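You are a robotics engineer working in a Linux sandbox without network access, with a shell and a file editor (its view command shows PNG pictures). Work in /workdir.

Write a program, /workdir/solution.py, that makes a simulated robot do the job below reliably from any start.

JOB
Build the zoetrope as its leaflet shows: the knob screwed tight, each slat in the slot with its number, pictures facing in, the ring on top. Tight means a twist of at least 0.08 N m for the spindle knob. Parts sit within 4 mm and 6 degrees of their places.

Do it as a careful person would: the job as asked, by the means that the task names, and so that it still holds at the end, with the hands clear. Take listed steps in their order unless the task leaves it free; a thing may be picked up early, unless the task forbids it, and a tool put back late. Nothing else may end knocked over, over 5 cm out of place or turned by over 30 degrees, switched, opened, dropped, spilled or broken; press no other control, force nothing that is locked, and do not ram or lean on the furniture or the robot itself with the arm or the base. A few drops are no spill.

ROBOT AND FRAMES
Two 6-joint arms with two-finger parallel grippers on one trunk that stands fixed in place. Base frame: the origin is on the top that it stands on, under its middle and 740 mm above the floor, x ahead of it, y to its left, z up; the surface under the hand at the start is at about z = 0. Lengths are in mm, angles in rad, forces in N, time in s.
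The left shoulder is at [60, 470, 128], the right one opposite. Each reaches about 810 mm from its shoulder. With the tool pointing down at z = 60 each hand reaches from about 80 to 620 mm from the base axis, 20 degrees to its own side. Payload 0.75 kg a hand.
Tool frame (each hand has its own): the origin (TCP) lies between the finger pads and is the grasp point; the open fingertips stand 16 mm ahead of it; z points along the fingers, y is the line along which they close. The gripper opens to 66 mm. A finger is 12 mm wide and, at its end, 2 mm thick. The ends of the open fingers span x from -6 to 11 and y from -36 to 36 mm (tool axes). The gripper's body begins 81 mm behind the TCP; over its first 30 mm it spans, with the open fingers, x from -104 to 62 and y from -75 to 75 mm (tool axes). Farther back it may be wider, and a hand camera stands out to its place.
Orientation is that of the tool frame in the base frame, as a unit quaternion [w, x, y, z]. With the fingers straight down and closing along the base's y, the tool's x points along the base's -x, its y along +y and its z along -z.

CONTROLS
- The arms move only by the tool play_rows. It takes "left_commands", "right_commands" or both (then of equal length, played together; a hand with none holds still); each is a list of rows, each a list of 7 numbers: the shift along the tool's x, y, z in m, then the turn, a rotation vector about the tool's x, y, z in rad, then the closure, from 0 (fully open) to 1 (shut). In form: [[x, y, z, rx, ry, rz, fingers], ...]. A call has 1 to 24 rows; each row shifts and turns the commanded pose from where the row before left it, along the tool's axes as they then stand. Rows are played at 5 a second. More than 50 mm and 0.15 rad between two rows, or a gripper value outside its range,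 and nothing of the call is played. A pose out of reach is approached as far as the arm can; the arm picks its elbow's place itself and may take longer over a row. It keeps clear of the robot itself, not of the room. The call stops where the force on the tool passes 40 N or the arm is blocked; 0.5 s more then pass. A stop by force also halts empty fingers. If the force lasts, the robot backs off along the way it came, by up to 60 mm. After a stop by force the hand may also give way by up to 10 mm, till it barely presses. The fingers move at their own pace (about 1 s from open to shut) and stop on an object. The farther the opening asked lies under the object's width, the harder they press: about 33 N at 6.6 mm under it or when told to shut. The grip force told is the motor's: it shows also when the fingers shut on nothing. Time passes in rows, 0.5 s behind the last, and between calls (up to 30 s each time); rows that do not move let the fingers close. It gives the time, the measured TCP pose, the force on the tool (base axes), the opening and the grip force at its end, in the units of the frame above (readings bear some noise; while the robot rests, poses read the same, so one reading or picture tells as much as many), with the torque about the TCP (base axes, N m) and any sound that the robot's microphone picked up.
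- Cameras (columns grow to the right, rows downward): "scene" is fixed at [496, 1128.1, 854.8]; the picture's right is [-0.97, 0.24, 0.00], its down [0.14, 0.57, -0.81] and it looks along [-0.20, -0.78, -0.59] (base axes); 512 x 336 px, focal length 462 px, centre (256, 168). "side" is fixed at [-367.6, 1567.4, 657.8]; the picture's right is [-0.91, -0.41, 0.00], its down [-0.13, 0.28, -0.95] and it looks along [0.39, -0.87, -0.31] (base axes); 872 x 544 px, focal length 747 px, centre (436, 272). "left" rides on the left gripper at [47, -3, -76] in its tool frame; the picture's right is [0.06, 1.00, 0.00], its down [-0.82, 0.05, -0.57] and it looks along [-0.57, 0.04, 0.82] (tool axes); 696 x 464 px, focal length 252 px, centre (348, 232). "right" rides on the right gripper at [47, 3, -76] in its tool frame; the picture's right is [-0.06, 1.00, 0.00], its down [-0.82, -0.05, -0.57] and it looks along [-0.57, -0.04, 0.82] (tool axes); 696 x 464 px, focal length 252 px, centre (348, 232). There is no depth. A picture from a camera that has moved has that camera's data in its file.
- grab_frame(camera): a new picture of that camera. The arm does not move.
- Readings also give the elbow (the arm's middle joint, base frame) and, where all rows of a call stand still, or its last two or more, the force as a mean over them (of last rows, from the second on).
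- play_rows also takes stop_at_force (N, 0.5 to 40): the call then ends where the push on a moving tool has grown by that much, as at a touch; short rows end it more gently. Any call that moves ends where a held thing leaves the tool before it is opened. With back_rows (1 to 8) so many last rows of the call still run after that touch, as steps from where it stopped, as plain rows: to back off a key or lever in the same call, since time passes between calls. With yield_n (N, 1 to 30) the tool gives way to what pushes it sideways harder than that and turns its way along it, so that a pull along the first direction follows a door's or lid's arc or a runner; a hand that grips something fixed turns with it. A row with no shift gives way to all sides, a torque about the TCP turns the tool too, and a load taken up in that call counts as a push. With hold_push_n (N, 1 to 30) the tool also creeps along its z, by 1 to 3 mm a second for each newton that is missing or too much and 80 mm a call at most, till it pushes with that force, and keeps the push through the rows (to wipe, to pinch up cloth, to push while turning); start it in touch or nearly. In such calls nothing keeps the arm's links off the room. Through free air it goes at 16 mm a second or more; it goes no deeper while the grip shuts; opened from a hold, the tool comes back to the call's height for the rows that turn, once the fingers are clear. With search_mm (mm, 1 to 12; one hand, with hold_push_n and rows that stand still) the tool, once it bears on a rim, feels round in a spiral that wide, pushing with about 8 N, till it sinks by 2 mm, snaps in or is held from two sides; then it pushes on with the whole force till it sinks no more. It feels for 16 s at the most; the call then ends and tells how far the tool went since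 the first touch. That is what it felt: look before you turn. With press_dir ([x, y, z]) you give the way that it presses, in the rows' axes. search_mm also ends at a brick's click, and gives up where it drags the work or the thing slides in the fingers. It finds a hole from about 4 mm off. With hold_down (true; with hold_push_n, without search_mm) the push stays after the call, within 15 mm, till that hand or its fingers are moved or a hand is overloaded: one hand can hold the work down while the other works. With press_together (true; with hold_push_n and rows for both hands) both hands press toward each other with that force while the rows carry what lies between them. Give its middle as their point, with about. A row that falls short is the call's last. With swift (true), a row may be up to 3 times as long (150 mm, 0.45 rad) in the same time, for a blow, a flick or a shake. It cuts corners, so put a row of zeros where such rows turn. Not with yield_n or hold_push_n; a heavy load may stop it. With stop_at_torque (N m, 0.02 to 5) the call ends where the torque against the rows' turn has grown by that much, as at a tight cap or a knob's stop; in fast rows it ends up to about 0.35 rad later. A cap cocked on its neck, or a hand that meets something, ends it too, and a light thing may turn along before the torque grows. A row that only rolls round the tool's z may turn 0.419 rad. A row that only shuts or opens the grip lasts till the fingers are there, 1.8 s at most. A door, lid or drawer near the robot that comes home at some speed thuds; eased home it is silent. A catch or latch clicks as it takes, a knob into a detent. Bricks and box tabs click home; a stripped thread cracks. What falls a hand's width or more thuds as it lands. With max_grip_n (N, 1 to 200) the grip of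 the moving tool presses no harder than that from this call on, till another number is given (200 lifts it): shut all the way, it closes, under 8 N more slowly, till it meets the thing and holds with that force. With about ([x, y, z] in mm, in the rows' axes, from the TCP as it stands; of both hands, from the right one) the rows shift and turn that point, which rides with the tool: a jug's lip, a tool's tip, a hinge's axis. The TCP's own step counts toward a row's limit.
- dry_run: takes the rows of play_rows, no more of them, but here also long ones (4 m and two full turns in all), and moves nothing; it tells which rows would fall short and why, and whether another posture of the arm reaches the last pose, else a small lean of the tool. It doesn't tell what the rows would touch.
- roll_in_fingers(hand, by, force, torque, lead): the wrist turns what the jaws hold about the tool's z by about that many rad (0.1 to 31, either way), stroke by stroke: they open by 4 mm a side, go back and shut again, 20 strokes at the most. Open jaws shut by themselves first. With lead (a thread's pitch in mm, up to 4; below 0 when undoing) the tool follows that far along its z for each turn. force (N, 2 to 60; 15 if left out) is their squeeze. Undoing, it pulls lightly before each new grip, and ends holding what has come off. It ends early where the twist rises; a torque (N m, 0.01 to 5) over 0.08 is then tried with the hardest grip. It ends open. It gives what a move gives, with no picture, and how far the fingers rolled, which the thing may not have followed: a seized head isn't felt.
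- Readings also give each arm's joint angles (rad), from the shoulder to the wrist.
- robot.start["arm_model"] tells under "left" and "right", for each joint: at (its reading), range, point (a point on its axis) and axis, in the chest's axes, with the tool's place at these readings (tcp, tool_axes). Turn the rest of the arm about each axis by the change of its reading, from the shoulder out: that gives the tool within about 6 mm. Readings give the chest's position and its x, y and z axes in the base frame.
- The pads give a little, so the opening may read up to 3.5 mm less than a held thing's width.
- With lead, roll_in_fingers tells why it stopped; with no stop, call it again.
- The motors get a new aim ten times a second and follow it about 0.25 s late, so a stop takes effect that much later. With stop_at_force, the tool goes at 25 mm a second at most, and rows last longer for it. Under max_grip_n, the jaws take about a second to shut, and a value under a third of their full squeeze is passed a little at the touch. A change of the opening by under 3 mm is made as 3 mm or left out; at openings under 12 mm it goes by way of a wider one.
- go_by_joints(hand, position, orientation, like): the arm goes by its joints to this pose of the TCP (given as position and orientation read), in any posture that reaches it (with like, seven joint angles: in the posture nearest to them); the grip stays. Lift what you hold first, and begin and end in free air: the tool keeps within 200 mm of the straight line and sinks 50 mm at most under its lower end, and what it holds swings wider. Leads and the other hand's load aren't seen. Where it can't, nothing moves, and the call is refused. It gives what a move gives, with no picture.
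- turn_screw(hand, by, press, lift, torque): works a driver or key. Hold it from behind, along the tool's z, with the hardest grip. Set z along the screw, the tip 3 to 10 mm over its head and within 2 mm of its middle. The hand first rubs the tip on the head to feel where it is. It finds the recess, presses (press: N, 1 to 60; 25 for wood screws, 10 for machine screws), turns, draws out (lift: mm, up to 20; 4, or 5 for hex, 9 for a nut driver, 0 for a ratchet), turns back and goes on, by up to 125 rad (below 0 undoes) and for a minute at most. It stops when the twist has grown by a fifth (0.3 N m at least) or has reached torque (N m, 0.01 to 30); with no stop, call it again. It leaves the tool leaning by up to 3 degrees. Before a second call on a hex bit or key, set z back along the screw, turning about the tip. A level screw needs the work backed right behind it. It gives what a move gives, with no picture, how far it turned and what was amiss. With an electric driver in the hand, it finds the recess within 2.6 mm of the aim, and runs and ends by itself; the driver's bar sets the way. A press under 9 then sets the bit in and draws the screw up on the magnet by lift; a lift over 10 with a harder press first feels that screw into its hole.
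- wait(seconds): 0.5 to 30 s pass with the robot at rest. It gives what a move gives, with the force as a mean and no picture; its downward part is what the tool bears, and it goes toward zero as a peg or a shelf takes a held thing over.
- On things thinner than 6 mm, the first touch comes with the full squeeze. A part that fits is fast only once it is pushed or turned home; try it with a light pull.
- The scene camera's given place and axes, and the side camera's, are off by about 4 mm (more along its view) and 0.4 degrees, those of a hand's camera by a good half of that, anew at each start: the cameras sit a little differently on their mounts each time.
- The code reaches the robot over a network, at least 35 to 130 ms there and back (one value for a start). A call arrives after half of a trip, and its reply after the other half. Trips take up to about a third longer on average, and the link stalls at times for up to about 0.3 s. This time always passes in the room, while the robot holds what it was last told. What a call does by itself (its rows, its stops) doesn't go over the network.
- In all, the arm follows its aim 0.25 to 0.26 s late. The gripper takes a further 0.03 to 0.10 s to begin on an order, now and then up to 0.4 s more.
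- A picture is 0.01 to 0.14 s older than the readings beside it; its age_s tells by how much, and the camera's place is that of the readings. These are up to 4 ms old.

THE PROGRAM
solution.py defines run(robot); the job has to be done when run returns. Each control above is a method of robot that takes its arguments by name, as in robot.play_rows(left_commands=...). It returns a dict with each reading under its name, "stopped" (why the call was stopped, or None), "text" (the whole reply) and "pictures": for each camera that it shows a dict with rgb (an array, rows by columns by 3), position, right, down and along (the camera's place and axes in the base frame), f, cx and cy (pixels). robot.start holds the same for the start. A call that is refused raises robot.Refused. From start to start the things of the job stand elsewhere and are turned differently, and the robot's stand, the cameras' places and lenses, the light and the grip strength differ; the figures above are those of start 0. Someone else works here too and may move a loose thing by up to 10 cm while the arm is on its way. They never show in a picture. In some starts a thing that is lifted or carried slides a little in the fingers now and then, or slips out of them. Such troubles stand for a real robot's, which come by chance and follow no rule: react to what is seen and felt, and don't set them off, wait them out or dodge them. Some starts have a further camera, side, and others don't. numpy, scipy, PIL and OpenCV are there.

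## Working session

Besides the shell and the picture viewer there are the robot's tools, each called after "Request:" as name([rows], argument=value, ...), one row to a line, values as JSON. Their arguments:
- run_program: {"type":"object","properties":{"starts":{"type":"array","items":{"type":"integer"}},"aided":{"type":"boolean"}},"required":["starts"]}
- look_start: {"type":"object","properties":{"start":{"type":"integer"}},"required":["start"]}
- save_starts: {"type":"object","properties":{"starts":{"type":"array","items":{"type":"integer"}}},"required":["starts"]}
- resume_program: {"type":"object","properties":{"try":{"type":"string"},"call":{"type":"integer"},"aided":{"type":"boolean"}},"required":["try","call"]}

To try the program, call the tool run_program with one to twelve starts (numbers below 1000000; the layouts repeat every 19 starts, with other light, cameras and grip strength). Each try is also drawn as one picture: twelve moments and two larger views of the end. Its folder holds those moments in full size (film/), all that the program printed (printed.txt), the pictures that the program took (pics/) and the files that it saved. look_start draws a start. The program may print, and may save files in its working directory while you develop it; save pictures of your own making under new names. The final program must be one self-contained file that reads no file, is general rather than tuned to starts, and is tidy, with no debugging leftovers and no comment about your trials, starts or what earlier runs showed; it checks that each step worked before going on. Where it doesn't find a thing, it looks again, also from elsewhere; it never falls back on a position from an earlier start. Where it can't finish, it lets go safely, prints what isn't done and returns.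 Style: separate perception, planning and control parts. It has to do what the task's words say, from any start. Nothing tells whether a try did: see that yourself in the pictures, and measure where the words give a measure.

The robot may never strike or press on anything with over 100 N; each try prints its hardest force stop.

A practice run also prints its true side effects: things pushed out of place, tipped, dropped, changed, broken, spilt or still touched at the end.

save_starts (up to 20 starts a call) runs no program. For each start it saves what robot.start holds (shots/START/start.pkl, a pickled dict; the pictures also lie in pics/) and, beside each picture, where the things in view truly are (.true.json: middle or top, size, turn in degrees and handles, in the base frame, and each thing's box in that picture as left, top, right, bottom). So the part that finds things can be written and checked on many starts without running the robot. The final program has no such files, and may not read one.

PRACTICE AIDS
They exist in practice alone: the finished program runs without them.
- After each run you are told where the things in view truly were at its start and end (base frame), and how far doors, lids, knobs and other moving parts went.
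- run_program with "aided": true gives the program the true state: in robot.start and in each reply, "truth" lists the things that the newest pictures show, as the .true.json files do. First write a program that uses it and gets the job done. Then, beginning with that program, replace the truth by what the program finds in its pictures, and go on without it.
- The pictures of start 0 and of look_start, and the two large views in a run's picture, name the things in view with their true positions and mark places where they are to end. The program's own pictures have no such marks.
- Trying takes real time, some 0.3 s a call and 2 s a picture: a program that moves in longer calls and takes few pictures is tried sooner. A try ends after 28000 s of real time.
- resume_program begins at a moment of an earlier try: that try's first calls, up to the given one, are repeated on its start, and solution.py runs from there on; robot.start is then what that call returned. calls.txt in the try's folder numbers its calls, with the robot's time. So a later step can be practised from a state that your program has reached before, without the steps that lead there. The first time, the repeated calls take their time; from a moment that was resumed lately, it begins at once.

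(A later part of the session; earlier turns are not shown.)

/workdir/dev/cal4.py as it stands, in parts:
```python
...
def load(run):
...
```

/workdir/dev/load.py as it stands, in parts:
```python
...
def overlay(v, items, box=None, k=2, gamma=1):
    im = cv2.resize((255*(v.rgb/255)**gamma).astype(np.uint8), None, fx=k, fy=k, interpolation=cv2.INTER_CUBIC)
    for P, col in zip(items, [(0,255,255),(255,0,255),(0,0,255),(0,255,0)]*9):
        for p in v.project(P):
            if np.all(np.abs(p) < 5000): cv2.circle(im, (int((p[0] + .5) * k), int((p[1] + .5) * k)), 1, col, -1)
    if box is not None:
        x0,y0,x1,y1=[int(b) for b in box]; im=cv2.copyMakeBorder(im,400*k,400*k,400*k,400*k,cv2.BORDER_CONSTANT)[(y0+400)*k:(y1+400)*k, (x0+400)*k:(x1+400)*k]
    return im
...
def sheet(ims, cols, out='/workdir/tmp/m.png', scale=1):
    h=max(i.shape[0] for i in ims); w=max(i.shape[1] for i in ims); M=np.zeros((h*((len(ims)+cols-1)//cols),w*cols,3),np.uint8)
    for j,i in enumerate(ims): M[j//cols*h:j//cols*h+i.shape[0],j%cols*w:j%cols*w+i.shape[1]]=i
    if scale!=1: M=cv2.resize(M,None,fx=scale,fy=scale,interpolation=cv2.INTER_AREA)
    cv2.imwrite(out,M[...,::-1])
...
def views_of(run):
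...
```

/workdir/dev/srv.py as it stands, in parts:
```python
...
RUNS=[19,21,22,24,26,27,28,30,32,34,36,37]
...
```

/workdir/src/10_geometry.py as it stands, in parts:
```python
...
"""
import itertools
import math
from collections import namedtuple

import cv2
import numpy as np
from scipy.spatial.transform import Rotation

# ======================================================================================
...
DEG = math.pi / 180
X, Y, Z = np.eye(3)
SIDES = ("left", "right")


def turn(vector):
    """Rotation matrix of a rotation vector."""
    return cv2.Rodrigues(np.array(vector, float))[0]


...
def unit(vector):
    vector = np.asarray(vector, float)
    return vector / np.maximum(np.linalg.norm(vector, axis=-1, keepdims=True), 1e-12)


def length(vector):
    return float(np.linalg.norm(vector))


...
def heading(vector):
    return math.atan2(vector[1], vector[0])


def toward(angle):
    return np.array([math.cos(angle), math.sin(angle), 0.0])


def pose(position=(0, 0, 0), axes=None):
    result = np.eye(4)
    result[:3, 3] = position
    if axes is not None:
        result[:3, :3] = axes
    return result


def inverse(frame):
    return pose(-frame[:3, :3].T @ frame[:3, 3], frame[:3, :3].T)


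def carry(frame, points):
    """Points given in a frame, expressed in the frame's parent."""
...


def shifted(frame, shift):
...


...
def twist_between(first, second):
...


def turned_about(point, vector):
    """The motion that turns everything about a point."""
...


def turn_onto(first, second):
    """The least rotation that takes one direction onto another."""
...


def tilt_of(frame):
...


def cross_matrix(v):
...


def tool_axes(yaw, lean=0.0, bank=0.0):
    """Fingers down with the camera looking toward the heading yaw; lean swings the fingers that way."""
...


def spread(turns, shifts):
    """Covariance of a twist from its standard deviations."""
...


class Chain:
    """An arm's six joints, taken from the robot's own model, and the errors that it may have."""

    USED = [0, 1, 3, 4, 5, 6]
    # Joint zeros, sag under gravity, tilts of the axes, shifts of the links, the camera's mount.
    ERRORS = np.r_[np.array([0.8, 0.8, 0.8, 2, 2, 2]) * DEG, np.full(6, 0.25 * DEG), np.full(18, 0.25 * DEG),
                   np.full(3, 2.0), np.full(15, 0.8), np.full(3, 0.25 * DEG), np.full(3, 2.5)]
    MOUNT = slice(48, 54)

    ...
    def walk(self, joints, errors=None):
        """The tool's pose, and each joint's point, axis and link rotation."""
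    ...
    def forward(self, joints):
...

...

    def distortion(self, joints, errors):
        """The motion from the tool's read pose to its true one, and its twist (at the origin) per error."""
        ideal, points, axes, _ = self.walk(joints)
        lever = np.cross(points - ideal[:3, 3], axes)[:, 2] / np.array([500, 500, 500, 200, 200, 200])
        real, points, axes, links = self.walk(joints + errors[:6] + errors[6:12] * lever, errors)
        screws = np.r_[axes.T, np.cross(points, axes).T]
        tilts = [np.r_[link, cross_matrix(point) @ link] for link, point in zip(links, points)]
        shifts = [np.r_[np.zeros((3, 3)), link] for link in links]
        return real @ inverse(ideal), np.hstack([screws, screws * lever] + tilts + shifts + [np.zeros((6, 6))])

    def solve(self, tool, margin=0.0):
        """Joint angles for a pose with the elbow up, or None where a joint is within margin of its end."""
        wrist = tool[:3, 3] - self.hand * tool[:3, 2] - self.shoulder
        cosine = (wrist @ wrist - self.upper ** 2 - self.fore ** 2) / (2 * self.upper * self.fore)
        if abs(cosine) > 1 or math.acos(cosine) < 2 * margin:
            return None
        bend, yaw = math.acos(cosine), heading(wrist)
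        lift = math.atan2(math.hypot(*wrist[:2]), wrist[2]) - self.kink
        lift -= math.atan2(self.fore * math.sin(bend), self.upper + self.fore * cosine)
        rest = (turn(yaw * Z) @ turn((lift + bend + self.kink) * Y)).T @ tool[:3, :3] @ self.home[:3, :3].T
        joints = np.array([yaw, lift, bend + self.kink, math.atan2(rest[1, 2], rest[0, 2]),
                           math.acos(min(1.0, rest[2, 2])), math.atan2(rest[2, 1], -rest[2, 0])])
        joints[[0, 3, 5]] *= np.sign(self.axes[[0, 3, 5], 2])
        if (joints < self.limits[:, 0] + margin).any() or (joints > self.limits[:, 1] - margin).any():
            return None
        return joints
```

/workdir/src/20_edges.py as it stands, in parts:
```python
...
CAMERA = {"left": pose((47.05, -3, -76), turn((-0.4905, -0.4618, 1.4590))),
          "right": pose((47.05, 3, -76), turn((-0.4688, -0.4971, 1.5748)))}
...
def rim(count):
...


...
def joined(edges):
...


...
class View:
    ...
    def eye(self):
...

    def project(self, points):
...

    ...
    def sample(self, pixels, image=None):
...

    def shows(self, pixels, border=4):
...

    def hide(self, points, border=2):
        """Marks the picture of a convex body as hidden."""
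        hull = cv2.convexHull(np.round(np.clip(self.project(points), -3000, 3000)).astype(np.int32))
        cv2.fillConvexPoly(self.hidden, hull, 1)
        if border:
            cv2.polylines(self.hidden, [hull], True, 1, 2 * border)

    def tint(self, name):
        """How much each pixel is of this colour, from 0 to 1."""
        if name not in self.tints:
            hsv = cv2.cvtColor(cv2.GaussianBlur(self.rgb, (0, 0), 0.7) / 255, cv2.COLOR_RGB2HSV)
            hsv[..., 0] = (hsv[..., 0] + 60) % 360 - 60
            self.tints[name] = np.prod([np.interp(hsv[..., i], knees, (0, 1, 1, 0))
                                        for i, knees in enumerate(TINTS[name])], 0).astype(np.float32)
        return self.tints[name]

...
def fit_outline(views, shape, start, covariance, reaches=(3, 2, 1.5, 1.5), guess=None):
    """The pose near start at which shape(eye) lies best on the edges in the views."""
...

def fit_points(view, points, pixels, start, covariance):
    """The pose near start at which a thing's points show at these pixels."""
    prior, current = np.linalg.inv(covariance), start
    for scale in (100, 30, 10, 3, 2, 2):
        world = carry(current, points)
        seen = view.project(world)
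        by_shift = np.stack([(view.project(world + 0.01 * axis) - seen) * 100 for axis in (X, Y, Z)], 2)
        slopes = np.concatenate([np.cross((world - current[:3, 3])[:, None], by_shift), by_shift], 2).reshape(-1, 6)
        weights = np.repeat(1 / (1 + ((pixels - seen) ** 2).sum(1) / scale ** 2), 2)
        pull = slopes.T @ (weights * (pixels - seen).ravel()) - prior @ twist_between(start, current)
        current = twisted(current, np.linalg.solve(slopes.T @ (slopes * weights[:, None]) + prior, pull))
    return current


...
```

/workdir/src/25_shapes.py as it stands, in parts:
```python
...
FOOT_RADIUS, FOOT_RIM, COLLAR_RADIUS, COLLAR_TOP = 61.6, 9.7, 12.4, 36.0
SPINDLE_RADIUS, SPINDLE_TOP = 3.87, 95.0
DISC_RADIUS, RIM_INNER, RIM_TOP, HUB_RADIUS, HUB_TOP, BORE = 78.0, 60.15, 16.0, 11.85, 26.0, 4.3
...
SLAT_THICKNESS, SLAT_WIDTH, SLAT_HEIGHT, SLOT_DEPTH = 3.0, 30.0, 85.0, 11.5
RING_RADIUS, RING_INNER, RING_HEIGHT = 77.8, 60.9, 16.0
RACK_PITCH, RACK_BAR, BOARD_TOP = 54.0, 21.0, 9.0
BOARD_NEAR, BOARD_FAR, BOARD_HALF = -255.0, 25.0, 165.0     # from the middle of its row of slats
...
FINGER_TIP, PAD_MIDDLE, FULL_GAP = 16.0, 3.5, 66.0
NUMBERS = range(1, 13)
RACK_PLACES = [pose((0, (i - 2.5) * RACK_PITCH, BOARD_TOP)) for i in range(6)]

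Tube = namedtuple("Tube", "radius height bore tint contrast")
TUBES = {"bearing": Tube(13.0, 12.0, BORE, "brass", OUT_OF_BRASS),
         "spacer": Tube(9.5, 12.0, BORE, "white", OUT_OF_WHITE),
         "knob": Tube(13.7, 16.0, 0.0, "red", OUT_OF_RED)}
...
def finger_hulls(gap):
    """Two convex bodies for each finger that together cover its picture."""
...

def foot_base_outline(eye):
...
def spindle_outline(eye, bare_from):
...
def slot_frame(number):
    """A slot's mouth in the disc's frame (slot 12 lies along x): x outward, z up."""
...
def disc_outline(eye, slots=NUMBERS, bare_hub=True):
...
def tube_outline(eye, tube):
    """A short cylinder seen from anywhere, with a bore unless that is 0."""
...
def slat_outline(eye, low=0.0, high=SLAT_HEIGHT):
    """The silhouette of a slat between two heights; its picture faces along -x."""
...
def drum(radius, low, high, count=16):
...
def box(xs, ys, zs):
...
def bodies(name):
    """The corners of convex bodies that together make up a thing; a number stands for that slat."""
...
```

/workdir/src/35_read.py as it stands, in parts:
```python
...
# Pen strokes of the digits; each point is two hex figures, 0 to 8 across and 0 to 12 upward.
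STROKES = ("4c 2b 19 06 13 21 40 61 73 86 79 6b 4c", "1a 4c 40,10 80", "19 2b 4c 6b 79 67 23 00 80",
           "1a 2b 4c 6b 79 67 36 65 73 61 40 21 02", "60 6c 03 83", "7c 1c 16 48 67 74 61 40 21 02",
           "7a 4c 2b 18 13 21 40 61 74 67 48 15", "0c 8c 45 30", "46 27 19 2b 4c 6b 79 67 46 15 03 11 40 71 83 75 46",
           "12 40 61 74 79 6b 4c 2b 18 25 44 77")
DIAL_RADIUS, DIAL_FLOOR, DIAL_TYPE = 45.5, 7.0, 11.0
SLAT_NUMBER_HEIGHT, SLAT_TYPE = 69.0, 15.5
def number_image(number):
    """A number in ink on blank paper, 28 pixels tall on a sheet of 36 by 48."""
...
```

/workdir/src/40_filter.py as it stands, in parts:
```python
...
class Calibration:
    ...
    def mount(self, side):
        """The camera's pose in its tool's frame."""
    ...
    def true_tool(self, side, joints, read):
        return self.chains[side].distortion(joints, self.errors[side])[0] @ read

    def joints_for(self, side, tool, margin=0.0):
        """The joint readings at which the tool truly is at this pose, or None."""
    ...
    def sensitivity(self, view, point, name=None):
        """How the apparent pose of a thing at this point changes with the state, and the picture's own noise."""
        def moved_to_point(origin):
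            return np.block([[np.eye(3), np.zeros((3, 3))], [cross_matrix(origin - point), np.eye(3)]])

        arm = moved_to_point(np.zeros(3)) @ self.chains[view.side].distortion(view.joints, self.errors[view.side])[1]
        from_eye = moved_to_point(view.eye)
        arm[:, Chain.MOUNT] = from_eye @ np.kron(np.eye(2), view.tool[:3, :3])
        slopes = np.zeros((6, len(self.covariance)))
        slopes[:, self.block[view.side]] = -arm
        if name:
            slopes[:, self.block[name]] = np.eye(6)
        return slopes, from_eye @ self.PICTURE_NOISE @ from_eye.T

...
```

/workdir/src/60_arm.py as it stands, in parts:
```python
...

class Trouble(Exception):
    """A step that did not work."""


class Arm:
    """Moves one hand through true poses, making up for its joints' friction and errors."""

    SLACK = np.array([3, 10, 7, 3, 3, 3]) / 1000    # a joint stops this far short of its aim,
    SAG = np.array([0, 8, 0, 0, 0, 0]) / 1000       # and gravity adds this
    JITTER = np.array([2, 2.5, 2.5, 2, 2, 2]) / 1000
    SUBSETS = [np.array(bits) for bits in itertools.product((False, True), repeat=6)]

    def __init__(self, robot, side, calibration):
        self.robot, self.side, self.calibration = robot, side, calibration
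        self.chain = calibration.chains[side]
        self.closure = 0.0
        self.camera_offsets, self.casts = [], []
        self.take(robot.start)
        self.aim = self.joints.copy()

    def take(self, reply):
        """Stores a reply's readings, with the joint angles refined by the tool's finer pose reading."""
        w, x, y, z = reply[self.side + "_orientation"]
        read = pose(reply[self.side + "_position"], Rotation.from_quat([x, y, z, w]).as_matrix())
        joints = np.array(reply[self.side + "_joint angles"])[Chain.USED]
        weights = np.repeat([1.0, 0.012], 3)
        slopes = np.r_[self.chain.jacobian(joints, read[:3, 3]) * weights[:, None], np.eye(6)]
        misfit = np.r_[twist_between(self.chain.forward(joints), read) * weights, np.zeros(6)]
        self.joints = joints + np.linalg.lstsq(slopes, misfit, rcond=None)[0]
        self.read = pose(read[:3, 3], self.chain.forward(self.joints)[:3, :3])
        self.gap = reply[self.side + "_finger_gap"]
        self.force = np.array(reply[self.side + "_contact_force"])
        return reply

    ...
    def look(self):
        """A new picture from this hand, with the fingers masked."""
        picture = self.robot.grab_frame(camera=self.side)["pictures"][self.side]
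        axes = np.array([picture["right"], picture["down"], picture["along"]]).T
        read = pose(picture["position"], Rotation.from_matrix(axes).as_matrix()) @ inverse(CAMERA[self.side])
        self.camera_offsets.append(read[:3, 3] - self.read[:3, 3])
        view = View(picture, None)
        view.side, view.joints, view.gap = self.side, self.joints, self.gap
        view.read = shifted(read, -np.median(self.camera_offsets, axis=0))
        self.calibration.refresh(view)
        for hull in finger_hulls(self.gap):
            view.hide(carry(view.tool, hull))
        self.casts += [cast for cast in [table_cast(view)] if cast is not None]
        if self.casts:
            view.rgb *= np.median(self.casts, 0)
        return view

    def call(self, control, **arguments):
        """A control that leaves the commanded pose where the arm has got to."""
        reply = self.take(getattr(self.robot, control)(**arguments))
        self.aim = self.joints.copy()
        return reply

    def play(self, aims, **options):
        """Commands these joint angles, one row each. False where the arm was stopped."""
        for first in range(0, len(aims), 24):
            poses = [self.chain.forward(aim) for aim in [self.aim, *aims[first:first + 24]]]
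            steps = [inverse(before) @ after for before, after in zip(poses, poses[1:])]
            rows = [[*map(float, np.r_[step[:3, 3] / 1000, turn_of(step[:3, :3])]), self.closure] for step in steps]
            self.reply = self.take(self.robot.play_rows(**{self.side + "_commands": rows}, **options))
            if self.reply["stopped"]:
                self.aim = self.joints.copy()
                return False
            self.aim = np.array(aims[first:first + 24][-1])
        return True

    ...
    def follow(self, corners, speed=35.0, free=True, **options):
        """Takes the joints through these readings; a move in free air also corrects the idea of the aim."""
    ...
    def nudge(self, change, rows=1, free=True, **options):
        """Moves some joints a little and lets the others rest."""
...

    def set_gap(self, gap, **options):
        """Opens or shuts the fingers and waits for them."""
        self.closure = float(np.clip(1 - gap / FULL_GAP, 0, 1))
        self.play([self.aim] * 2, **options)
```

```bash
cd /workdir && cat > tmp/a.py <<'E'
exec(open('dev/srv.py').read())
P={n:[] for n in NUMBERS}
for s in RUNS[::2]:
    C,V,Rr,Rl=pickle.load(open(f'tmp/srv{s}.pkl','rb'))
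    for v,B,ns in ((V[5],Rr,(3,8,11,1,6,10)),(V[11],Rl,(4,12,7,2,9,5))):
        f=fit_outline([v],rack_outline,B,spread(1*DEG,(5,5,2)),(8,6,4,3,2,1.5))
        for pl,n in zip(RACK_PLACES,ns):
            S=fit_outline([v],lambda e:slat_outline(e,14),f.pose@pl,spread(1.5*DEG,(.7,.7,.3)),(3,2,1.5)).pose
            columns, rows = np.meshgrid(np.arange(-27.5, 28), np.arange(-22.5, 23))
            px=v.project(carry(S,(-1.5,0,69))+(columns[...,None]*-S[:3,1]-rows[...,None]*S[:3,2])*15.5/28)
            if v.shows(px).all(): P[n].append(-v.sample(px).mean(2))
STROKES=list(STROKES)
def score(n):
    t=number_image(n); m=lambda k:np.mean([cv2.matchTemplate(p,t,cv2.TM_CCOEFF_NORMED).max() for p in P[k]])
    return m(n)-.5*max(m(k) for k in (3,5,6,8,9) if k!=n)
for n in (6,9,8,3,5):
    best=score(n)
    for it in range(3):
        for i,c in enumerate(STROKES[n]):
            if c in ' ,': continue
            isx=i%3==0
            for d in (-1,1):
                old=STROKES[n]; val=int(old[i],16)+d
                if not 0<=val<=(8 if isx else 12): continue
                STROKES[n]=old[:i]+'%x'%val+old[i+1:]; sc=score(n)
                if sc>best+.002: best=sc
                else: STROKES[n]=old
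    print(n,STROKES[n],best)
T={n:number_image(n) for n in NUMBERS}
for n in NUMBERS: print(n,np.array([np.mean([cv2.matchTemplate(p,T[k],cv2.TM_CCOEFF_NORMED).max() for p in P[n]]) for k in NUMBERS]))
E
python tmp/a.py
```

```text
6 6b 4c 1b 08 13 31 40 61 84 67 48 05 0.5229201
9 11 40 61 84 89 6b 4c 1b 08 25 44 87 0.5344757
8 46 27 0a 1c 4c 7c 89 67 46 15 03 11 40 71 83 75 46 0.49992463
3 0b 1c 4c 7b 79 57 46 65 83 61 40 21 02 0.5456226
5 7c 0c 17 48 77 84 71 40 11 02 0.5161084
1 [0.95 0.71 0.73 0.64 0.56 0.54 0.65 0.55 0.56 0.25 0.12 0.22]
2 [0.59 0.92 0.77 0.65 0.59 0.53 0.7  0.75 0.69 0.27 0.22 0.24]
3 [0.59 0.78 0.94 0.65 0.77 0.68 0.61 0.85 0.75 0.35 0.32 0.29]
4 [0.66 0.54 0.64 0.87 0.55 0.65 0.51 0.63 0.67 0.34 0.32 0.31]
5 [0.49 0.58 0.71 0.47 0.94 0.81 0.4  0.82 0.73 0.35 0.23 0.32]
6 [0.52 0.68 0.7  0.62 0.85 0.93 0.44 0.87 0.78 0.35 0.26 0.34]
7 [0.57 0.72 0.67 0.43 0.44 0.41 0.96 0.55 0.59 0.21 0.1  0.1 ]
8 [0.46 0.72 0.78 0.6  0.81 0.81 0.48 0.93 0.78 0.41 0.24 0.34]
9 [0.45 0.66 0.75 0.58 0.77 0.75 0.54 0.85 0.92 0.39 0.26 0.29]
10 [0.18 0.18 0.25 0.24 0.29 0.26 0.17 0.32 0.3  0.9  0.6  0.68]
11 [0.02 0.14 0.19 0.12 0.14 0.14 0.06 0.17 0.16 0.65 0.89 0.77]
12 [0.16 0.16 0.21 0.13 0.25 0.23 0.11 0.26 0.16 0.74 0.72 0.89]
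```

```bash
cd /workdir && df -h . | tail -1; grep -h "gap\|lifted" runs/011_start16/out.txt runs/008_start16/out.txt runs/009_start16/out.txt runs/013_start16/out.txt | head -20; ls runs/015_start9/pics | head -4; du -sh runs; python - <<'E'
p='src/35_read.py'; s=open(p).read()
a=s.index('STROKES = '); b=s.index('DIAL_RADIUS,')
s=s[:a]+'''STROKES = ("4c 2b 19 06 13 21 40 61 73 86 79 6b 4c", "1a 4c 40,10 80", "19 2b 4c 6b 79 67 23 00 80",
           "0b 1c 4c 7b 79 57 46 65 83 61 40 21 02", "60 6c 03 83", "7c 0c 17 48 77 84 71 40 11 02",
           "6b 4c 1b 08 13 31 40 61 84 67 48 05", "0c 8c 45 30",
           "46 27 0a 1c 4c 7c 89 67 46 15 03 11 40 71 83 75 46", "11 40 61 84 89 6b 4c 1b 08 25 44 87")
'''+s[b:]
open(p,'w').write(s)

p='src/10_geometry.py'; s=open(p).read()
a=s.index('    def distortion('); b=s.index('    def solve(')
s=s[:a]+'''    def levers(self, joints):
        """The tool's ideal pose, and roughly how hard gravity pulls at each joint."""
        ideal, points, axes, _ = self.walk(joints)
        arms = points - ideal[:3, 3]
        return ideal, (arms[:, 0] * axes[:, 1] - arms[:, 1] * axes[:, 0]) / np.array([500, 500, 500, 200, 200, 200])

    def distortion(self, joints, errors):
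        """The motion from the tool's read pose to its true one."""
        ideal, lever = self.levers(joints)
        return self.walk(joints + errors[:6] + errors[6:12] * lever, errors)[0] @ inverse(ideal)

    def distortion_slopes(self, joints, errors):
        """The twist of that motion, at the origin, per unit of each error."""
        lever = self.levers(joints)[1]
        _, points, axes, links = self.walk(joints + errors[:6] + errors[6:12] * lever, errors)
        screws = np.r_[axes.T, np.cross(points, axes).T]
        tilts = [np.r_[link, cross_matrix(point) @ link] for link, point in zip(links, points)]
        shifts = [np.r_[np.zeros((3, 3)), link] for link in links]
        return np.hstack([screws, screws * lever] + tilts + shifts + [np.zeros((6, 6))])

'''+s[b:]
s=s.replace('''class Chain:''','''def spread_in(frame, turns, shifts, point):
    """Covariance of a twist at a point, from standard deviations about a frame's origin and along its axes."""
    move = np.block([[np.eye(3), np.zeros((3, 3))], [cross_matrix(frame[:3, 3] - point), np.eye(3)]])
    move = move @ np.kron(np.eye(2), frame[:3, :3])
    return move @ spread(turns, shifts) @ move.T


class Chain:''')
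open(p,'w').write(s)
p='src/40_filter.py'; s=open(p).read()
s=s.replace('.distortion(joints, self.errors[side])[0]','.distortion(joints, self.errors[side])')
s=s.replace('''        arm = moved_to_point(np.zeros(3)) @ self.chains[view.side].distortion(view.joints, self.errors[view.side])[1]
''','''        arm = self.chains[view.side].distortion_slopes(view.joints, self.errors[view.side])
        arm = moved_to_point(np.zeros(3)) @ arm
''')
open(p,'w').write(s)
E
cat > tmp/a.py <<'E'
exec(open('dev/srv.py').read())
C,V,Rr,Rl=pickle.load(open(f'tmp/srv36.pkl','rb'))
t=time.time()
for i in range(100): C.joints_for('left',V[7].tool)
print((time.time()-t)*10,'ms')
ims=[]
for v in (V[6],V[0]):
    ims.append(overlay(v,[np.r_[drum(50,0,30,40)],drum(35,60,120,24),np.concatenate([drum(20,z,z,24) for z in (160,220,280)])],(400,0,696,250) if v is V[0] else (0,0,296,250),2))
st,C2,V2=views_of('015_start9'); 
for v in (V2[5],V2[8]):
    ims.append(overlay(v,[drum(95,0,25,60)+(60,470,0),drum(55,60,128,40)+(60,470,0)],(200,50,496,300) if v is V2[5] else (0,0,296,250),2,.6))
sheet(ims,2)
E
python tmp/a.py
```

```text
/dev/vda        252G  3.1G   79G   4% /
gap 2.2
lifted 2.0 [ 1.1  0.7 -5.8]
gap 2.2
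lifted 2.0 [ 2.  -0.1 -5.4]
gap 24.2 21.1
lifted 23.3 [-0.3  0.  -6.5]
gap 23.0 21.3
lifted 22.9 [-0.3 -0.7 -7.5]
gap 17.5 21.2
lifted 17.5 [-1.3  0.3 -6.5]
gap 25.4 21.1
gap 16.0
000_left.json
000_left.png
000_right.json
000_right.png
932M	runs
1.3388848304748535 ms
```

View /workdir/tmp/m.png

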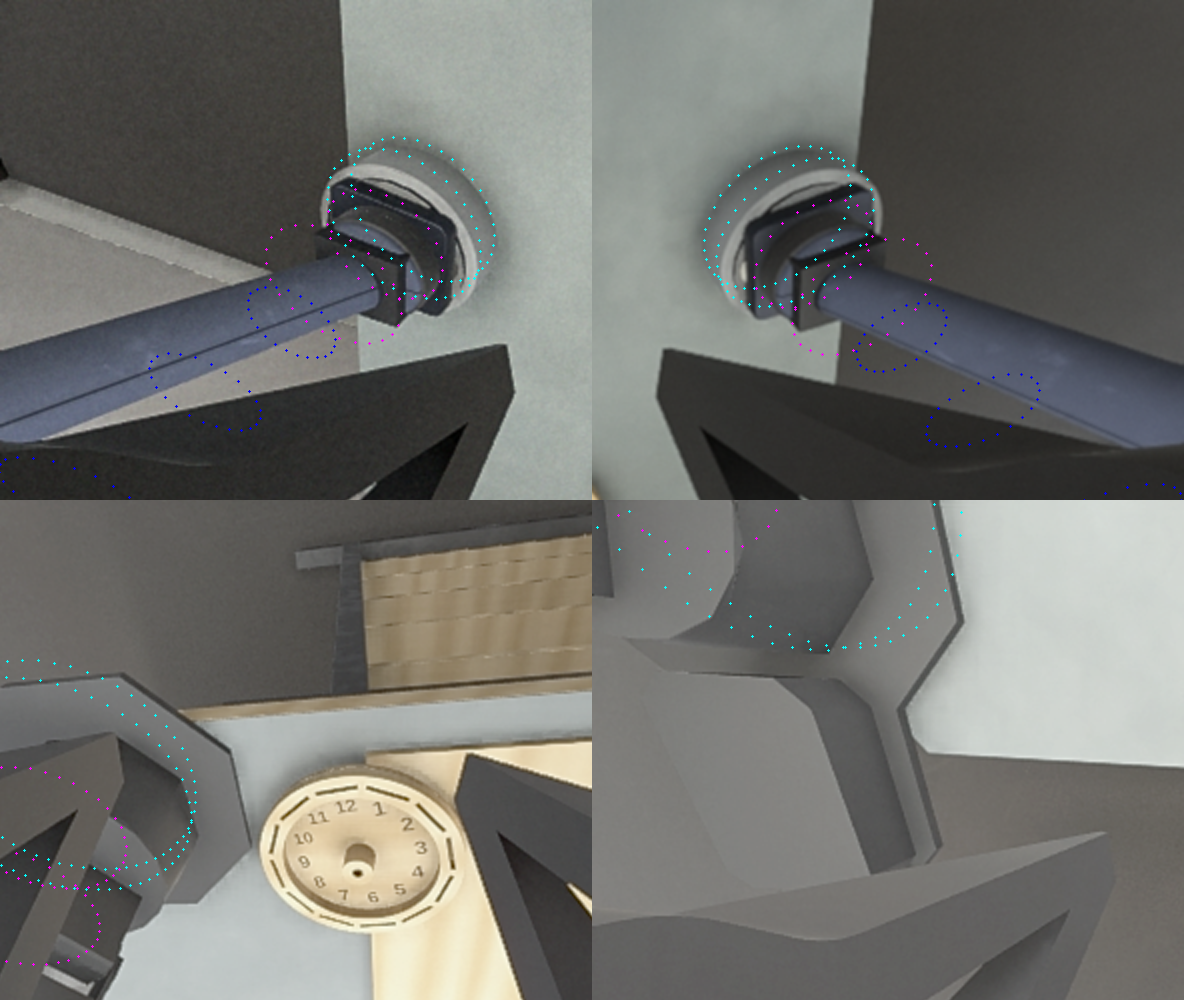

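```bash
cd /workdir && python - <<'E'
p='src/10_geometry.py'; s=open(p).read()
s=s.replace('''import itertools
import math
from collections import namedtuple

import cv2
import numpy as np
from scipy.spatial.transform import Rotation
''','''import copy
import functools
import itertools
import math
from collections import namedtuple

import cv2
import numpy as np
from scipy.optimize import linear_sum_assignment
from scipy.sparse.csgraph import dijkstra
from scipy.spatial import ConvexHull
from scipy.spatial.transform import Rotation
''')
s=s.replace('''SIDES = ("left", "right")
''','''SIDES = ("left", "right")


class Trouble(Exception):
    """A step that did not work."""
''')
open(p,'w').write(s)
p='src/60_arm.py'; s=open(p).read()
s=s.replace('''class Trouble(Exception):
    """A step that did not work."""


''','')
s=s.replace('''        self.closure = 0.0
''','''        self.closure, self.load, self.in_hand = 0.0, None, None
''')
s=s.replace('''        self.force = np.array(reply[self.side + "_contact_force"])
''','''        self.moment = np.array(reply[self.side + "_moment"])
''')
s=s.replace('''            self.reply = self.take(self.robot.play_rows(**{self.side + "_commands": rows}, **options))
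            if self.reply["stopped"]:
''','''            if self.take(self.robot.play_rows(**{self.side + "_commands": rows}, **options))["stopped"]:
''')
a=s.index('    def call('); b=s.index('    def play(')
s=s[:a]+s[b:]
s=s.replace('''        for hull in finger_hulls(self.gap):
            view.hide(carry(view.tool, hull))
''','''        view = view.without(carry(view.tool, hull) for hull in finger_hulls(self.gap))
''')
s+='''
    def relax(self):
        """Takes back whatever the command has beyond where the tool is."""
        self.follow([self.joints])

    def above(self, tool, depth):
        """The pose from which the shoulder alone lowers the tool to this one."""
        joints = self.joints_for(tool) - self.SHOULDER * depth / length((tool[:3, 3] - self.chain.shoulder)[:2])
        return self.calibration.true_tool(self.side, joints, self.chain.forward(joints))

    def lower(self, depth, rows=3, free=False):
        """Lowers the tool by the shoulder alone, which keeps its course and presses softly."""
        return self.nudge(self.SHOULDER * depth / length((self.tool[:3, 3] - self.chain.shoulder)[:2]), rows, free)

    def roll(self, angle):
        """Turns the last joint's aim and leaves the others."""
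        rows = math.ceil(abs(angle) / 0.3)
        return self.play([self.aim + self.ROLL * angle * (i + 1) / rows for i in range(rows)])

    def feel_round(self, width):
        """Presses lightly and feels in a spiral for a hole."""
        self.play([self.aim] * 3, hold_push_n=5, search_mm=width)
        self.aim = self.joints.copy()
'''
s=s.replace('''    SUBSETS =''','''    SHOULDER, ROLL = np.eye(6)[[1, 5]]
    SUBSETS =''')
s=s.replace('''    def set_gap(self, gap, **options):
        """Opens or shuts the fingers and waits for them."""
        self.closure = float(np.clip(1 - gap / FULL_GAP, 0, 1))
        self.play([self.aim] * 2, **options)
''','''    def set_gap(self, gap):
        """Opens or shuts the fingers and waits for them."""
        closure = float(np.clip(1 - gap / FULL_GAP, 0, 1))
        if closure != self.closure:
            self.closure = closure
            self.play([self.aim] * 2)
''')
open(p,'w').write(s)
p='src/20_edges.py'; s=open(p).read()
a=s.index('    def hide('); b=s.index('    def tint(')
s=s[:a]+'''    def without(self, hulls, border=2):
        """The same view with the pictures of some convex bodies marked as hidden."""
        view = copy.copy(self)
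        view.hidden = self.hidden.copy()
        for corners in hulls:
            if ((corners - self.eye) @ self.camera[:3, 2]).max() > 5:
                hull = cv2.convexHull(np.round(np.clip(self.project(corners), -8000, 8000)).astype(np.int32))
                cv2.fillConvexPoly(view.hidden, hull, 1)
                cv2.polylines(view.hidden, [hull], True, 1, 2 * border)
        return view

'''+s[b:]
s=s.replace('''def fit_points(''','''def best_fit(views, shape, start, covariance, guesses, reaches=(3, 2, 1.5, 1.5)):
    """The fit that explains the most edge, of those begun at these guesses; nearness to start breaks ties."""
    def merit(fit):
        away = twist_between(start, fit.pose)
        return fit.share * fit.count ** 0.25 - 0.004 * away @ np.linalg.solve(covariance, away)

    return max((fit_outline(views, shape, start, covariance, reaches, guess) for guess in guesses), key=merit)


def fit_points(''')
open(p,'w').write(s)
p='src/25_shapes.py'; s=open(p).read()
s=s.replace('''NUMBERS = range(1, 13)
''','''NUMBERS = range(1, 13)
SEATS = {"foot": 0.0, "bearing": COLLAR_TOP, "disc": 48.0, "spacer": 74.0, "knob": 86.5, "ring": 125.0}
''')
open(p,'w').write(s)
E
cat > src/45_scene.py <<'E'


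# ======================================================================================
# Perception: what is known of the table
# ======================================================================================

class Scene:
    """Where each thing is, and how far the zoetrope is built. Slats go by their numbers."""

    def __init__(self, calibration):
        self.landmarks = calibration.landmarks
        self.places = {}            # things that lie or stand loose
        self.hints = {}             # where a thing that is not yet found may be
        self.boards = {}
        self.mounted = ["foot"]     # in the order of building

    @property
    def base(self):
        """The landmark that tells where the spindle is."""
        return "disc" if "disc" in self.mounted else "foot"

    @property
    def axis(self):
        return self.landmarks[self.base][:3, 3] * (1, 1, 0)

    def seat(self, name):
        """Where a part belongs."""
        if name in NUMBERS:
            return self.landmarks["disc"] @ slot_frame(name) @ pose(-SLOT_DEPTH * Z)
        return pose(self.axis + SEATS[name] * Z)

    def frame(self, name):
        """Where a thing is, or None."""
        if name in self.mounted and name != self.base:
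            return self.seat(name)
        return self.landmarks.get(name, self.places.get(name))

    def forget(self, name):
        """Drops a loose thing's place, keeping it as a hint."""
        frame = self.landmarks.pop(name, self.places.pop(name, None))
        if frame is not None:
            self.hints[name] = [frame[:3, 3]]

    def things(self, but=()):
        frames = {name: self.frame(name) for name in [*self.mounted, *self.landmarks, *self.places] if name not in but}
        return {name: frame for name, frame in frames.items() if frame is not None}

    def hulls(self, but=()):
        return [carry(frame, body) for name, frame in self.things(but).items() for body in bodies(name)]

    def floor(self, points, skirt=0.0):
        """The height of the table or board under some points; skirt widens the boards."""
        height = np.zeros(np.shape(points)[:-1])
        for board in self.boards.values():
            x, y, _ = np.moveaxis(carry(inverse(board), points), -1, 0)
            over = (x > BOARD_NEAR - skirt) & (x < BOARD_FAR + skirt) & (np.abs(y) < BOARD_HALF + skirt)
            height = np.maximum(height, BOARD_TOP * over)
        return height

    def shape(self, name):
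        """The outline that a thing shows as the building stands."""
        if name in TUBES:
            return lambda eye: tube_outline(eye, TUBES[name])
        if name == "foot" and "bearing" in self.mounted:
            return lambda eye: joined([foot_base_outline(eye), spindle_outline(eye, SEATS["disc"])])
        if name == "disc":
            slots = [number for number in NUMBERS if number not in self.mounted]
            return lambda eye: disc_outline(eye, slots, name not in self.mounted)
        return {"foot": foot_outline, "ring": ring_outline}.get(name, lambda eye: slat_outline(eye, 14))
E
cat > src/50_plan.py <<'E'


# ======================================================================================
# Planning: room to move
# ======================================================================================

FIXTURES = [drum(50, 0, 100), drum(25, 100, 500)]       # the robot's mast
ARM_BASE = [drum(108, 0, 8), drum(68, 0, 170)]
RACK = box((-10, 10), (-BOARD_HALF, BOARD_HALF), (BOARD_TOP, RACK_BAR))


def surface(hulls, spacing):
    """Points spread over the faces of convex bodies."""
    points = []
    for corners in hulls:
        for a, b, c in corners[ConvexHull(corners).simplices]:
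            count = 1 + int(max(length(b - a), length(c - a), length(c - b)) / spacing)
            points += [a + ((b - a) * i + (c - a) * j) / count for i in range(count + 1) for j in range(count + 1 - i)]
    points = np.array(points)
    return points[np.unique(np.round(points / spacing), axis=0, return_index=True)[1]]


@functools.lru_cache(None)
def surface_of(name):
    special = {"mast": FIXTURES, "arm base": ARM_BASE, "rack": [RACK], "hand": hand_hulls(FULL_GAP)}
    return surface(special.get(name) or bodies(name), 14 if name in ("leaflet", "mast", "arm base", "hand") else 5)


def hand_hulls(gap):
    """The two fingers, the gripper's body and the wrist."""
    finger = np.concatenate([box(xs, (gap / 2, gap / 2 + thickness), [z]) for xs, thickness, z in (
        ((-1, 9), 2, FINGER_TIP), ((-8, 13), 11, -4), ((-20, 20), 27, -40), ((-20, 24), 30, -80))])
    return [finger, finger * (1, -1, 1), box((-104, 62), (-75, 75), (-79, -150)), box((-45, 45), (-45, 45), (-150, -245))]


class Room:
    """Tells how near a hand, with what it holds, comes to the things round it."""

    def __init__(self, scene, cloud, hulls):
        self.scene, self.cloud, self.corners = scene, cloud.astype(np.float32), np.concatenate(hulls)
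        self.planes = [np.unique(np.round(ConvexHull(hull).equations, 4), axis=0).astype(np.float32) for hull in hulls]
        self.extent = self.corners.min(0) - 60, self.corners.max(0) + 60

    def side_gap(self, tool):
        local = (self.cloud - tool[:3, 3].astype(np.float32)) @ tool[:3, :3].astype(np.float32)
        local = local[((local > self.extent[0]) & (local < self.extent[1])).all(1)].T
        return min(float((planes[:, :3] @ local + planes[:, 3:]).max(0).min(initial=60)) for planes in self.planes)

    def floor_gap(self, tool):
        corners = carry(tool, self.corners)
        return float((corners[:, 2] - self.scene.floor(corners, 3)).min())

    def gap(self, tool):
        return min(self.side_gap(tool), self.floor_gap(tool) - 8)


class Planner:
    """Chooses poses for the hands, and ways between them."""

    MARGIN = 22.0

    def __init__(self, scene, arms):
        self.scene, self.arms = scene, arms

    def cloud(self, but=()):
        """Points on everything that stands on the table."""
        frames = [*self.scene.things(but).items(), ("mast", pose()), *(("rack", b) for b in self.scene.boards.values())]
        frames += [("arm base", pose(arm.chain.shoulder * (1, 1, 0))) for arm in self.arms]
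        return np.concatenate([carry(frame, surface_of(name)) for name, frame in frames])

    def room(self, arm, gap=None, but=(), other_hand=True):
        clouds, hulls = [self.cloud([*but, *(each.load for each in self.arms)])], hand_hulls(arm.gap if gap is None else gap)
        for other in self.arms:
            if other is not arm and other_hand:
                clouds.append(carry(other.tool, surface_of("hand")))
                if other.load:
                    clouds.append(carry(other.tool @ other.in_hand, surface_of(other.load)))
        if arm.load:
            hulls.append(carry(arm.in_hand, np.concatenate(bodies(arm.load))))
        return Room(self.scene, np.concatenate(clouds), hulls)

    def effort(self, arm, tool):
        """How awkward a pose is for an arm; infinite where it is out of reach."""
        joints = arm.calibration.joints_for(arm.side, tool, 0.07)
        if joints is None or joints[4] < 0.25:
            return math.inf
        bend = joints[2] - arm.chain.kink
        return 4 * max(0, 1.15 - bend) ** 2 + 2 * max(0, bend - 2.4) ** 2 + 0.12 * joints[5] ** 2 + 0.3 * joints[3] ** 2

    def best_pose(self, arm, options, room, enough=10.0):
        """Of (cost, pose, stand-off) options, the cheapest with room, as (cost, pose); or (inf, None)."""
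        best = math.inf, None
        for cost, tool, off in sorted(options, key=lambda option: option[0]):
            if cost >= best[0]:
                break
            ends = [tool, shifted(tool, off)]
            cost += max(self.effort(arm, end) for end in ends)
            if cost < best[0] and room.floor_gap(tool) > 0.5:
                gap = min(room.side_gap(shifted(tool, off * share)) for share in (0, 0.3, 0.6, 1))
                cost += 6 * max(0, 1 - gap / enough) ** 2
                if gap > 0.15 * enough and cost < best[0]:
                    best = cost, tool
        return best

    def viewpoint(self, arm, point, distance, swing=0.0, lean=10 * DEG, row=105):
        """A pose from which the hand's camera has a point in its open upper part, or None."""
        ray = CAMERA[arm.side][:3, :3] @ unit([0, (row - 232) / 252, 1])
        facing, options = heading(point - arm.chain.shoulder) + swing, []
        for yaw, tip, far in itertools.product(np.arange(-180, 180, 20) * DEG, np.arange(-30, 50, 15) * DEG, (1, 1.3)):
            axes = tool_axes(facing + yaw, lean + tip)
            tool = pose(point - axes @ (CAMERA[arm.side][:3, 3] + far * distance * ray), axes)
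            options.append((yaw ** 2 + 3 * tip ** 2 + 3 * (far - 1), tool, 0 * Z))
        return self.best_pose(arm, options, self.room(arm), 40)[1]

    def route(self, arm, goal):
        """Joint angles through which the arm reaches the goal's with room to spare."""
        def true_tool(joints):
            return arm.calibration.true_tool(arm.side, joints, arm.chain.forward(joints))

        def apart(first, second):
            twist = twist_between(first, second)
            return length(twist[3:]) + 130 * length(twist[:3])

        def spare(tool):
            return room.gap(tool) - min(self.MARGIN, *(gap - 2 + 0.2 * apart(end, tool) for end, gap in ends))

        def is_open(first, second):
            span, share = 600 * np.abs(second - first)[:3].sum() + 250 * np.abs(second - first)[3:].sum() + 1, 0.0
            while share < 1:
                extra = spare(true_tool(first + share * (second - first)))
                if extra < 0:
                    return False
                share += (10 + extra) / span
            return True

        room = self.room(arm)
        ends = [(tool, room.gap(tool)) for tool in (arm.tool, true_tool(goal))]
        if is_open(arm.joints, goal):
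            return [goal]
        nodes = [arm.joints, goal] + [via for via in self.vias(arm, goal) if spare(true_tool(via)) > 0]
        places = np.array([arm.chain.forward(node)[:3, 3] for node in nodes]) * (1, 1, 1.6)
        costs = np.linalg.norm(places[:, None] - places, axis=2) + 30
        costs += 40 * np.linalg.norm(np.array(nodes)[:, None] - nodes, axis=2)
        checked = set()
        while True:
            before, path = dijkstra(costs, indices=0, return_predecessors=True)[1], [1]
            if before[1] < 0:
                raise Trouble(f"the {arm.side} hand has no free way")
            while path[0]:
                path.insert(0, before[path[0]])
            for leg in set(zip(path, path[1:])) - checked:
                checked.add(leg)
                if not is_open(nodes[leg[0]], nodes[leg[1]]):
                    costs[leg] = 0
                    break
            else:
                return [nodes[index] for index in path[1:]]

    def vias(self, arm, goal):
        """Joint angles of poses along the way, raised and drawn in."""
        for share in (0, 0.25, 0.5, 0.75, 1):
            tool = arm.chain.forward(arm.joints + share * (goal - arm.joints))
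            out = (tool[:3, 3] - arm.chain.shoulder) * (1, 1, 0)
            for rise, radius in itertools.product((0, 35, 80, 150), (length(out), length(out) - 60, 390, 290)):
                joints = arm.chain.solve(shifted(tool, rise * Z + unit(out) * radius - out), 0.05)
                if joints is not None and (rise or radius != length(out)):
                    yield joints
E
cat > src/55_grips.py <<'E'


# ======================================================================================
# Planning: grips, and where to put things
# ======================================================================================

STAND_OFF = 45.0
YAWS = np.arange(-180, 180, 15) * DEG
WORK_HEADING = math.pi      # slats go into the slot that faces the robot
Grip = namedtuple("Grip", "arm hold gap")     # hold: the tool's pose in the part's frame


def grip_width(name):
    if name in TUBES:
        return 2 * TUBES[name].radius
    widths = {"foot": 2 * SPINDLE_RADIUS, "disc": 2 * HUB_RADIUS, "ring": RING_RADIUS + 1 - RING_INNER}
    return widths.get(name, SLAT_THICKNESS)


def pinch(point, axes, depth, middle=PAD_MIDDLE):
    """The tool's pose with a point between its pads, so deep behind the fingertips."""
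    return pose(point, axes) @ pose((-middle, 0, depth - FINGER_TIP))


def tube_grips(name, frame):
    """(cost, pose) of the ways to take a small part by its round wall, standing or lying."""
    radius, height = TUBES[name][:2]
    centre, lying = carry(frame, height / 2 * Z), tilt_of(frame) > 45 * DEG
    under = radius if lying else height / 2
    if lying:
        ways = itertools.product(heading(frame[:3, 2]) + np.array([0, math.pi]), np.array([55, 48, 42, -35]) * DEG)
    else:
        ways = itertools.product(YAWS, np.array([0, 20, 32, 44, 54, -20, -32]) * DEG)
    for yaw, lean in ways:
        depth = np.clip((under - 1.5 - 5 * abs(math.sin(lean))) / math.cos(lean), 3, 8)
        rise = max(0, 1.5 + 5 * abs(math.sin(lean)) + depth * math.cos(lean) - under)
        axes = tool_axes(yaw, lean) if lying else turn_onto(Z, frame[:3, 2]) @ tool_axes(yaw, lean)
        middle = 0 if name == "knob" and not lean else PAD_MIDDLE
        yield (0 if lying or not lean else 3 + 2 * lean ** 2), pinch(centre + rise * Z, axes, depth, middle)


def grips(name, frame):
    """(cost, pose) of the ways to take a part."""
    if name in TUBES:
        return list(tube_grips(name, frame))
    if name == "ring":
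        wall = (RING_RADIUS + 1 + RING_INNER) / 2
        holds = [pinch(wall * toward(yaw) + 3 * Z, tool_axes(yaw + sign * math.pi / 2), 0)
                 for yaw in YAWS for sign in (1, -1)]
    elif name in NUMBERS:
        holds = [pinch(SLAT_HEIGHT * Z, tool_axes(sign * math.pi / 2), 17) for sign in (1, -1)]
    else:
        holds = [pinch({"foot": 58, "disc": 12}[name] * Z, tool_axes(yaw), 0) for yaw in YAWS]
    return [(0, frame @ hold) for hold in holds]


def work_seat(scene, number):
    """Where a slat belongs once its slot is at the work place."""
    seat = scene.seat(number)
    return turned_about(scene.axis, (WORK_HEADING - heading(seat[:3, 0])) * Z) @ seat


def choose_grip(planner, name):
    """The hand and the hold that make a part easiest to take and to mount."""
    def onward(arm, hold):
        if name in NUMBERS:
            return planner.effort(arm, work_seat(scene, name) @ hold)
        if name == "disc":
            seat = scene.seat(name) @ pose(45 * Z, turn((WORK_HEADING + 30 * DEG) * Z))
            return min(3, planner.effort(arm, seat @ hold))
        return 0

    scene, best = planner.scene, (math.inf, None)
    frame = scene.frame(name)
    for arm, spare in itertools.product(planner.arms, (22, 12)):
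        gap = grip_width(name) + spare
        options = [(cost + 6 / spare + onward(arm, inverse(frame) @ tool), tool, STAND_OFF * Z)
                   for cost, tool in grips(name, frame)]
        cost, tool = planner.best_pose(arm, options, planner.room(arm, gap, [name], other_hand=False))
        if cost < best[0]:
            best = cost, Grip(arm, inverse(frame) @ tool, gap)
    if best[1] is None:
        raise Trouble(f"no hand can take the {title(name)}")
    return best[1]


def choose_placing(planner, arm, place, yaws=YAWS, cost_of=lambda frame: 0):
    """(cost, frame) of the part in hand standing at a place, turned as suits the arm best."""
    frames = [place @ pose(axes=turn(yaw * Z)) for yaw in yaws]
    options = [(cost_of(frame), frame @ inverse(arm.in_hand), 35 * Z) for frame in frames]
    room = Room(planner.scene, planner.cloud([arm.load, *planner.scene.mounted]), hand_hulls(arm.gap + 16))
    cost, tool = planner.best_pose(arm, options, room)
    return cost, None if tool is None else tool @ arm.in_hand


def free_spots(planner, radius, spots, but=()):
    """Those spots at which a round thing stands level and clear of the others."""
    cloud, scene = planner.cloud(but), planner.scene
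    cloud = cloud[cloud[:, 2] < 150, :2]
    for spot in spots:
        heights = scene.floor(spot + rim(16) * (radius + 6))
        if np.ptp(heights) == 0 and np.linalg.norm(cloud - spot[:2], axis=1).min() > radius + 25:
            yield spot + heights[0] * Z


def better_site(planner):
    """A free spot at which both hands reach the zoetrope clearly better than where it stands, or None."""
    def cost(spot):
        return max(length((spot - arm.chain.shoulder)[:2]) for arm in planner.arms)

    spots = sorted(box(np.arange(205, 330, 10), np.arange(-60, 90, 5), [0]), key=cost)
    spots = [spot for spot in spots if cost(spot) < cost(planner.scene.axis) - 20]
    return next((spot for spot in free_spots(planner, FOOT_RADIUS, spots, planner.scene.mounted) if spot[2] == 0), None)


def title(name):
    return f"slat {name}" if name in NUMBERS else name
E
```

```text
(no output)
```

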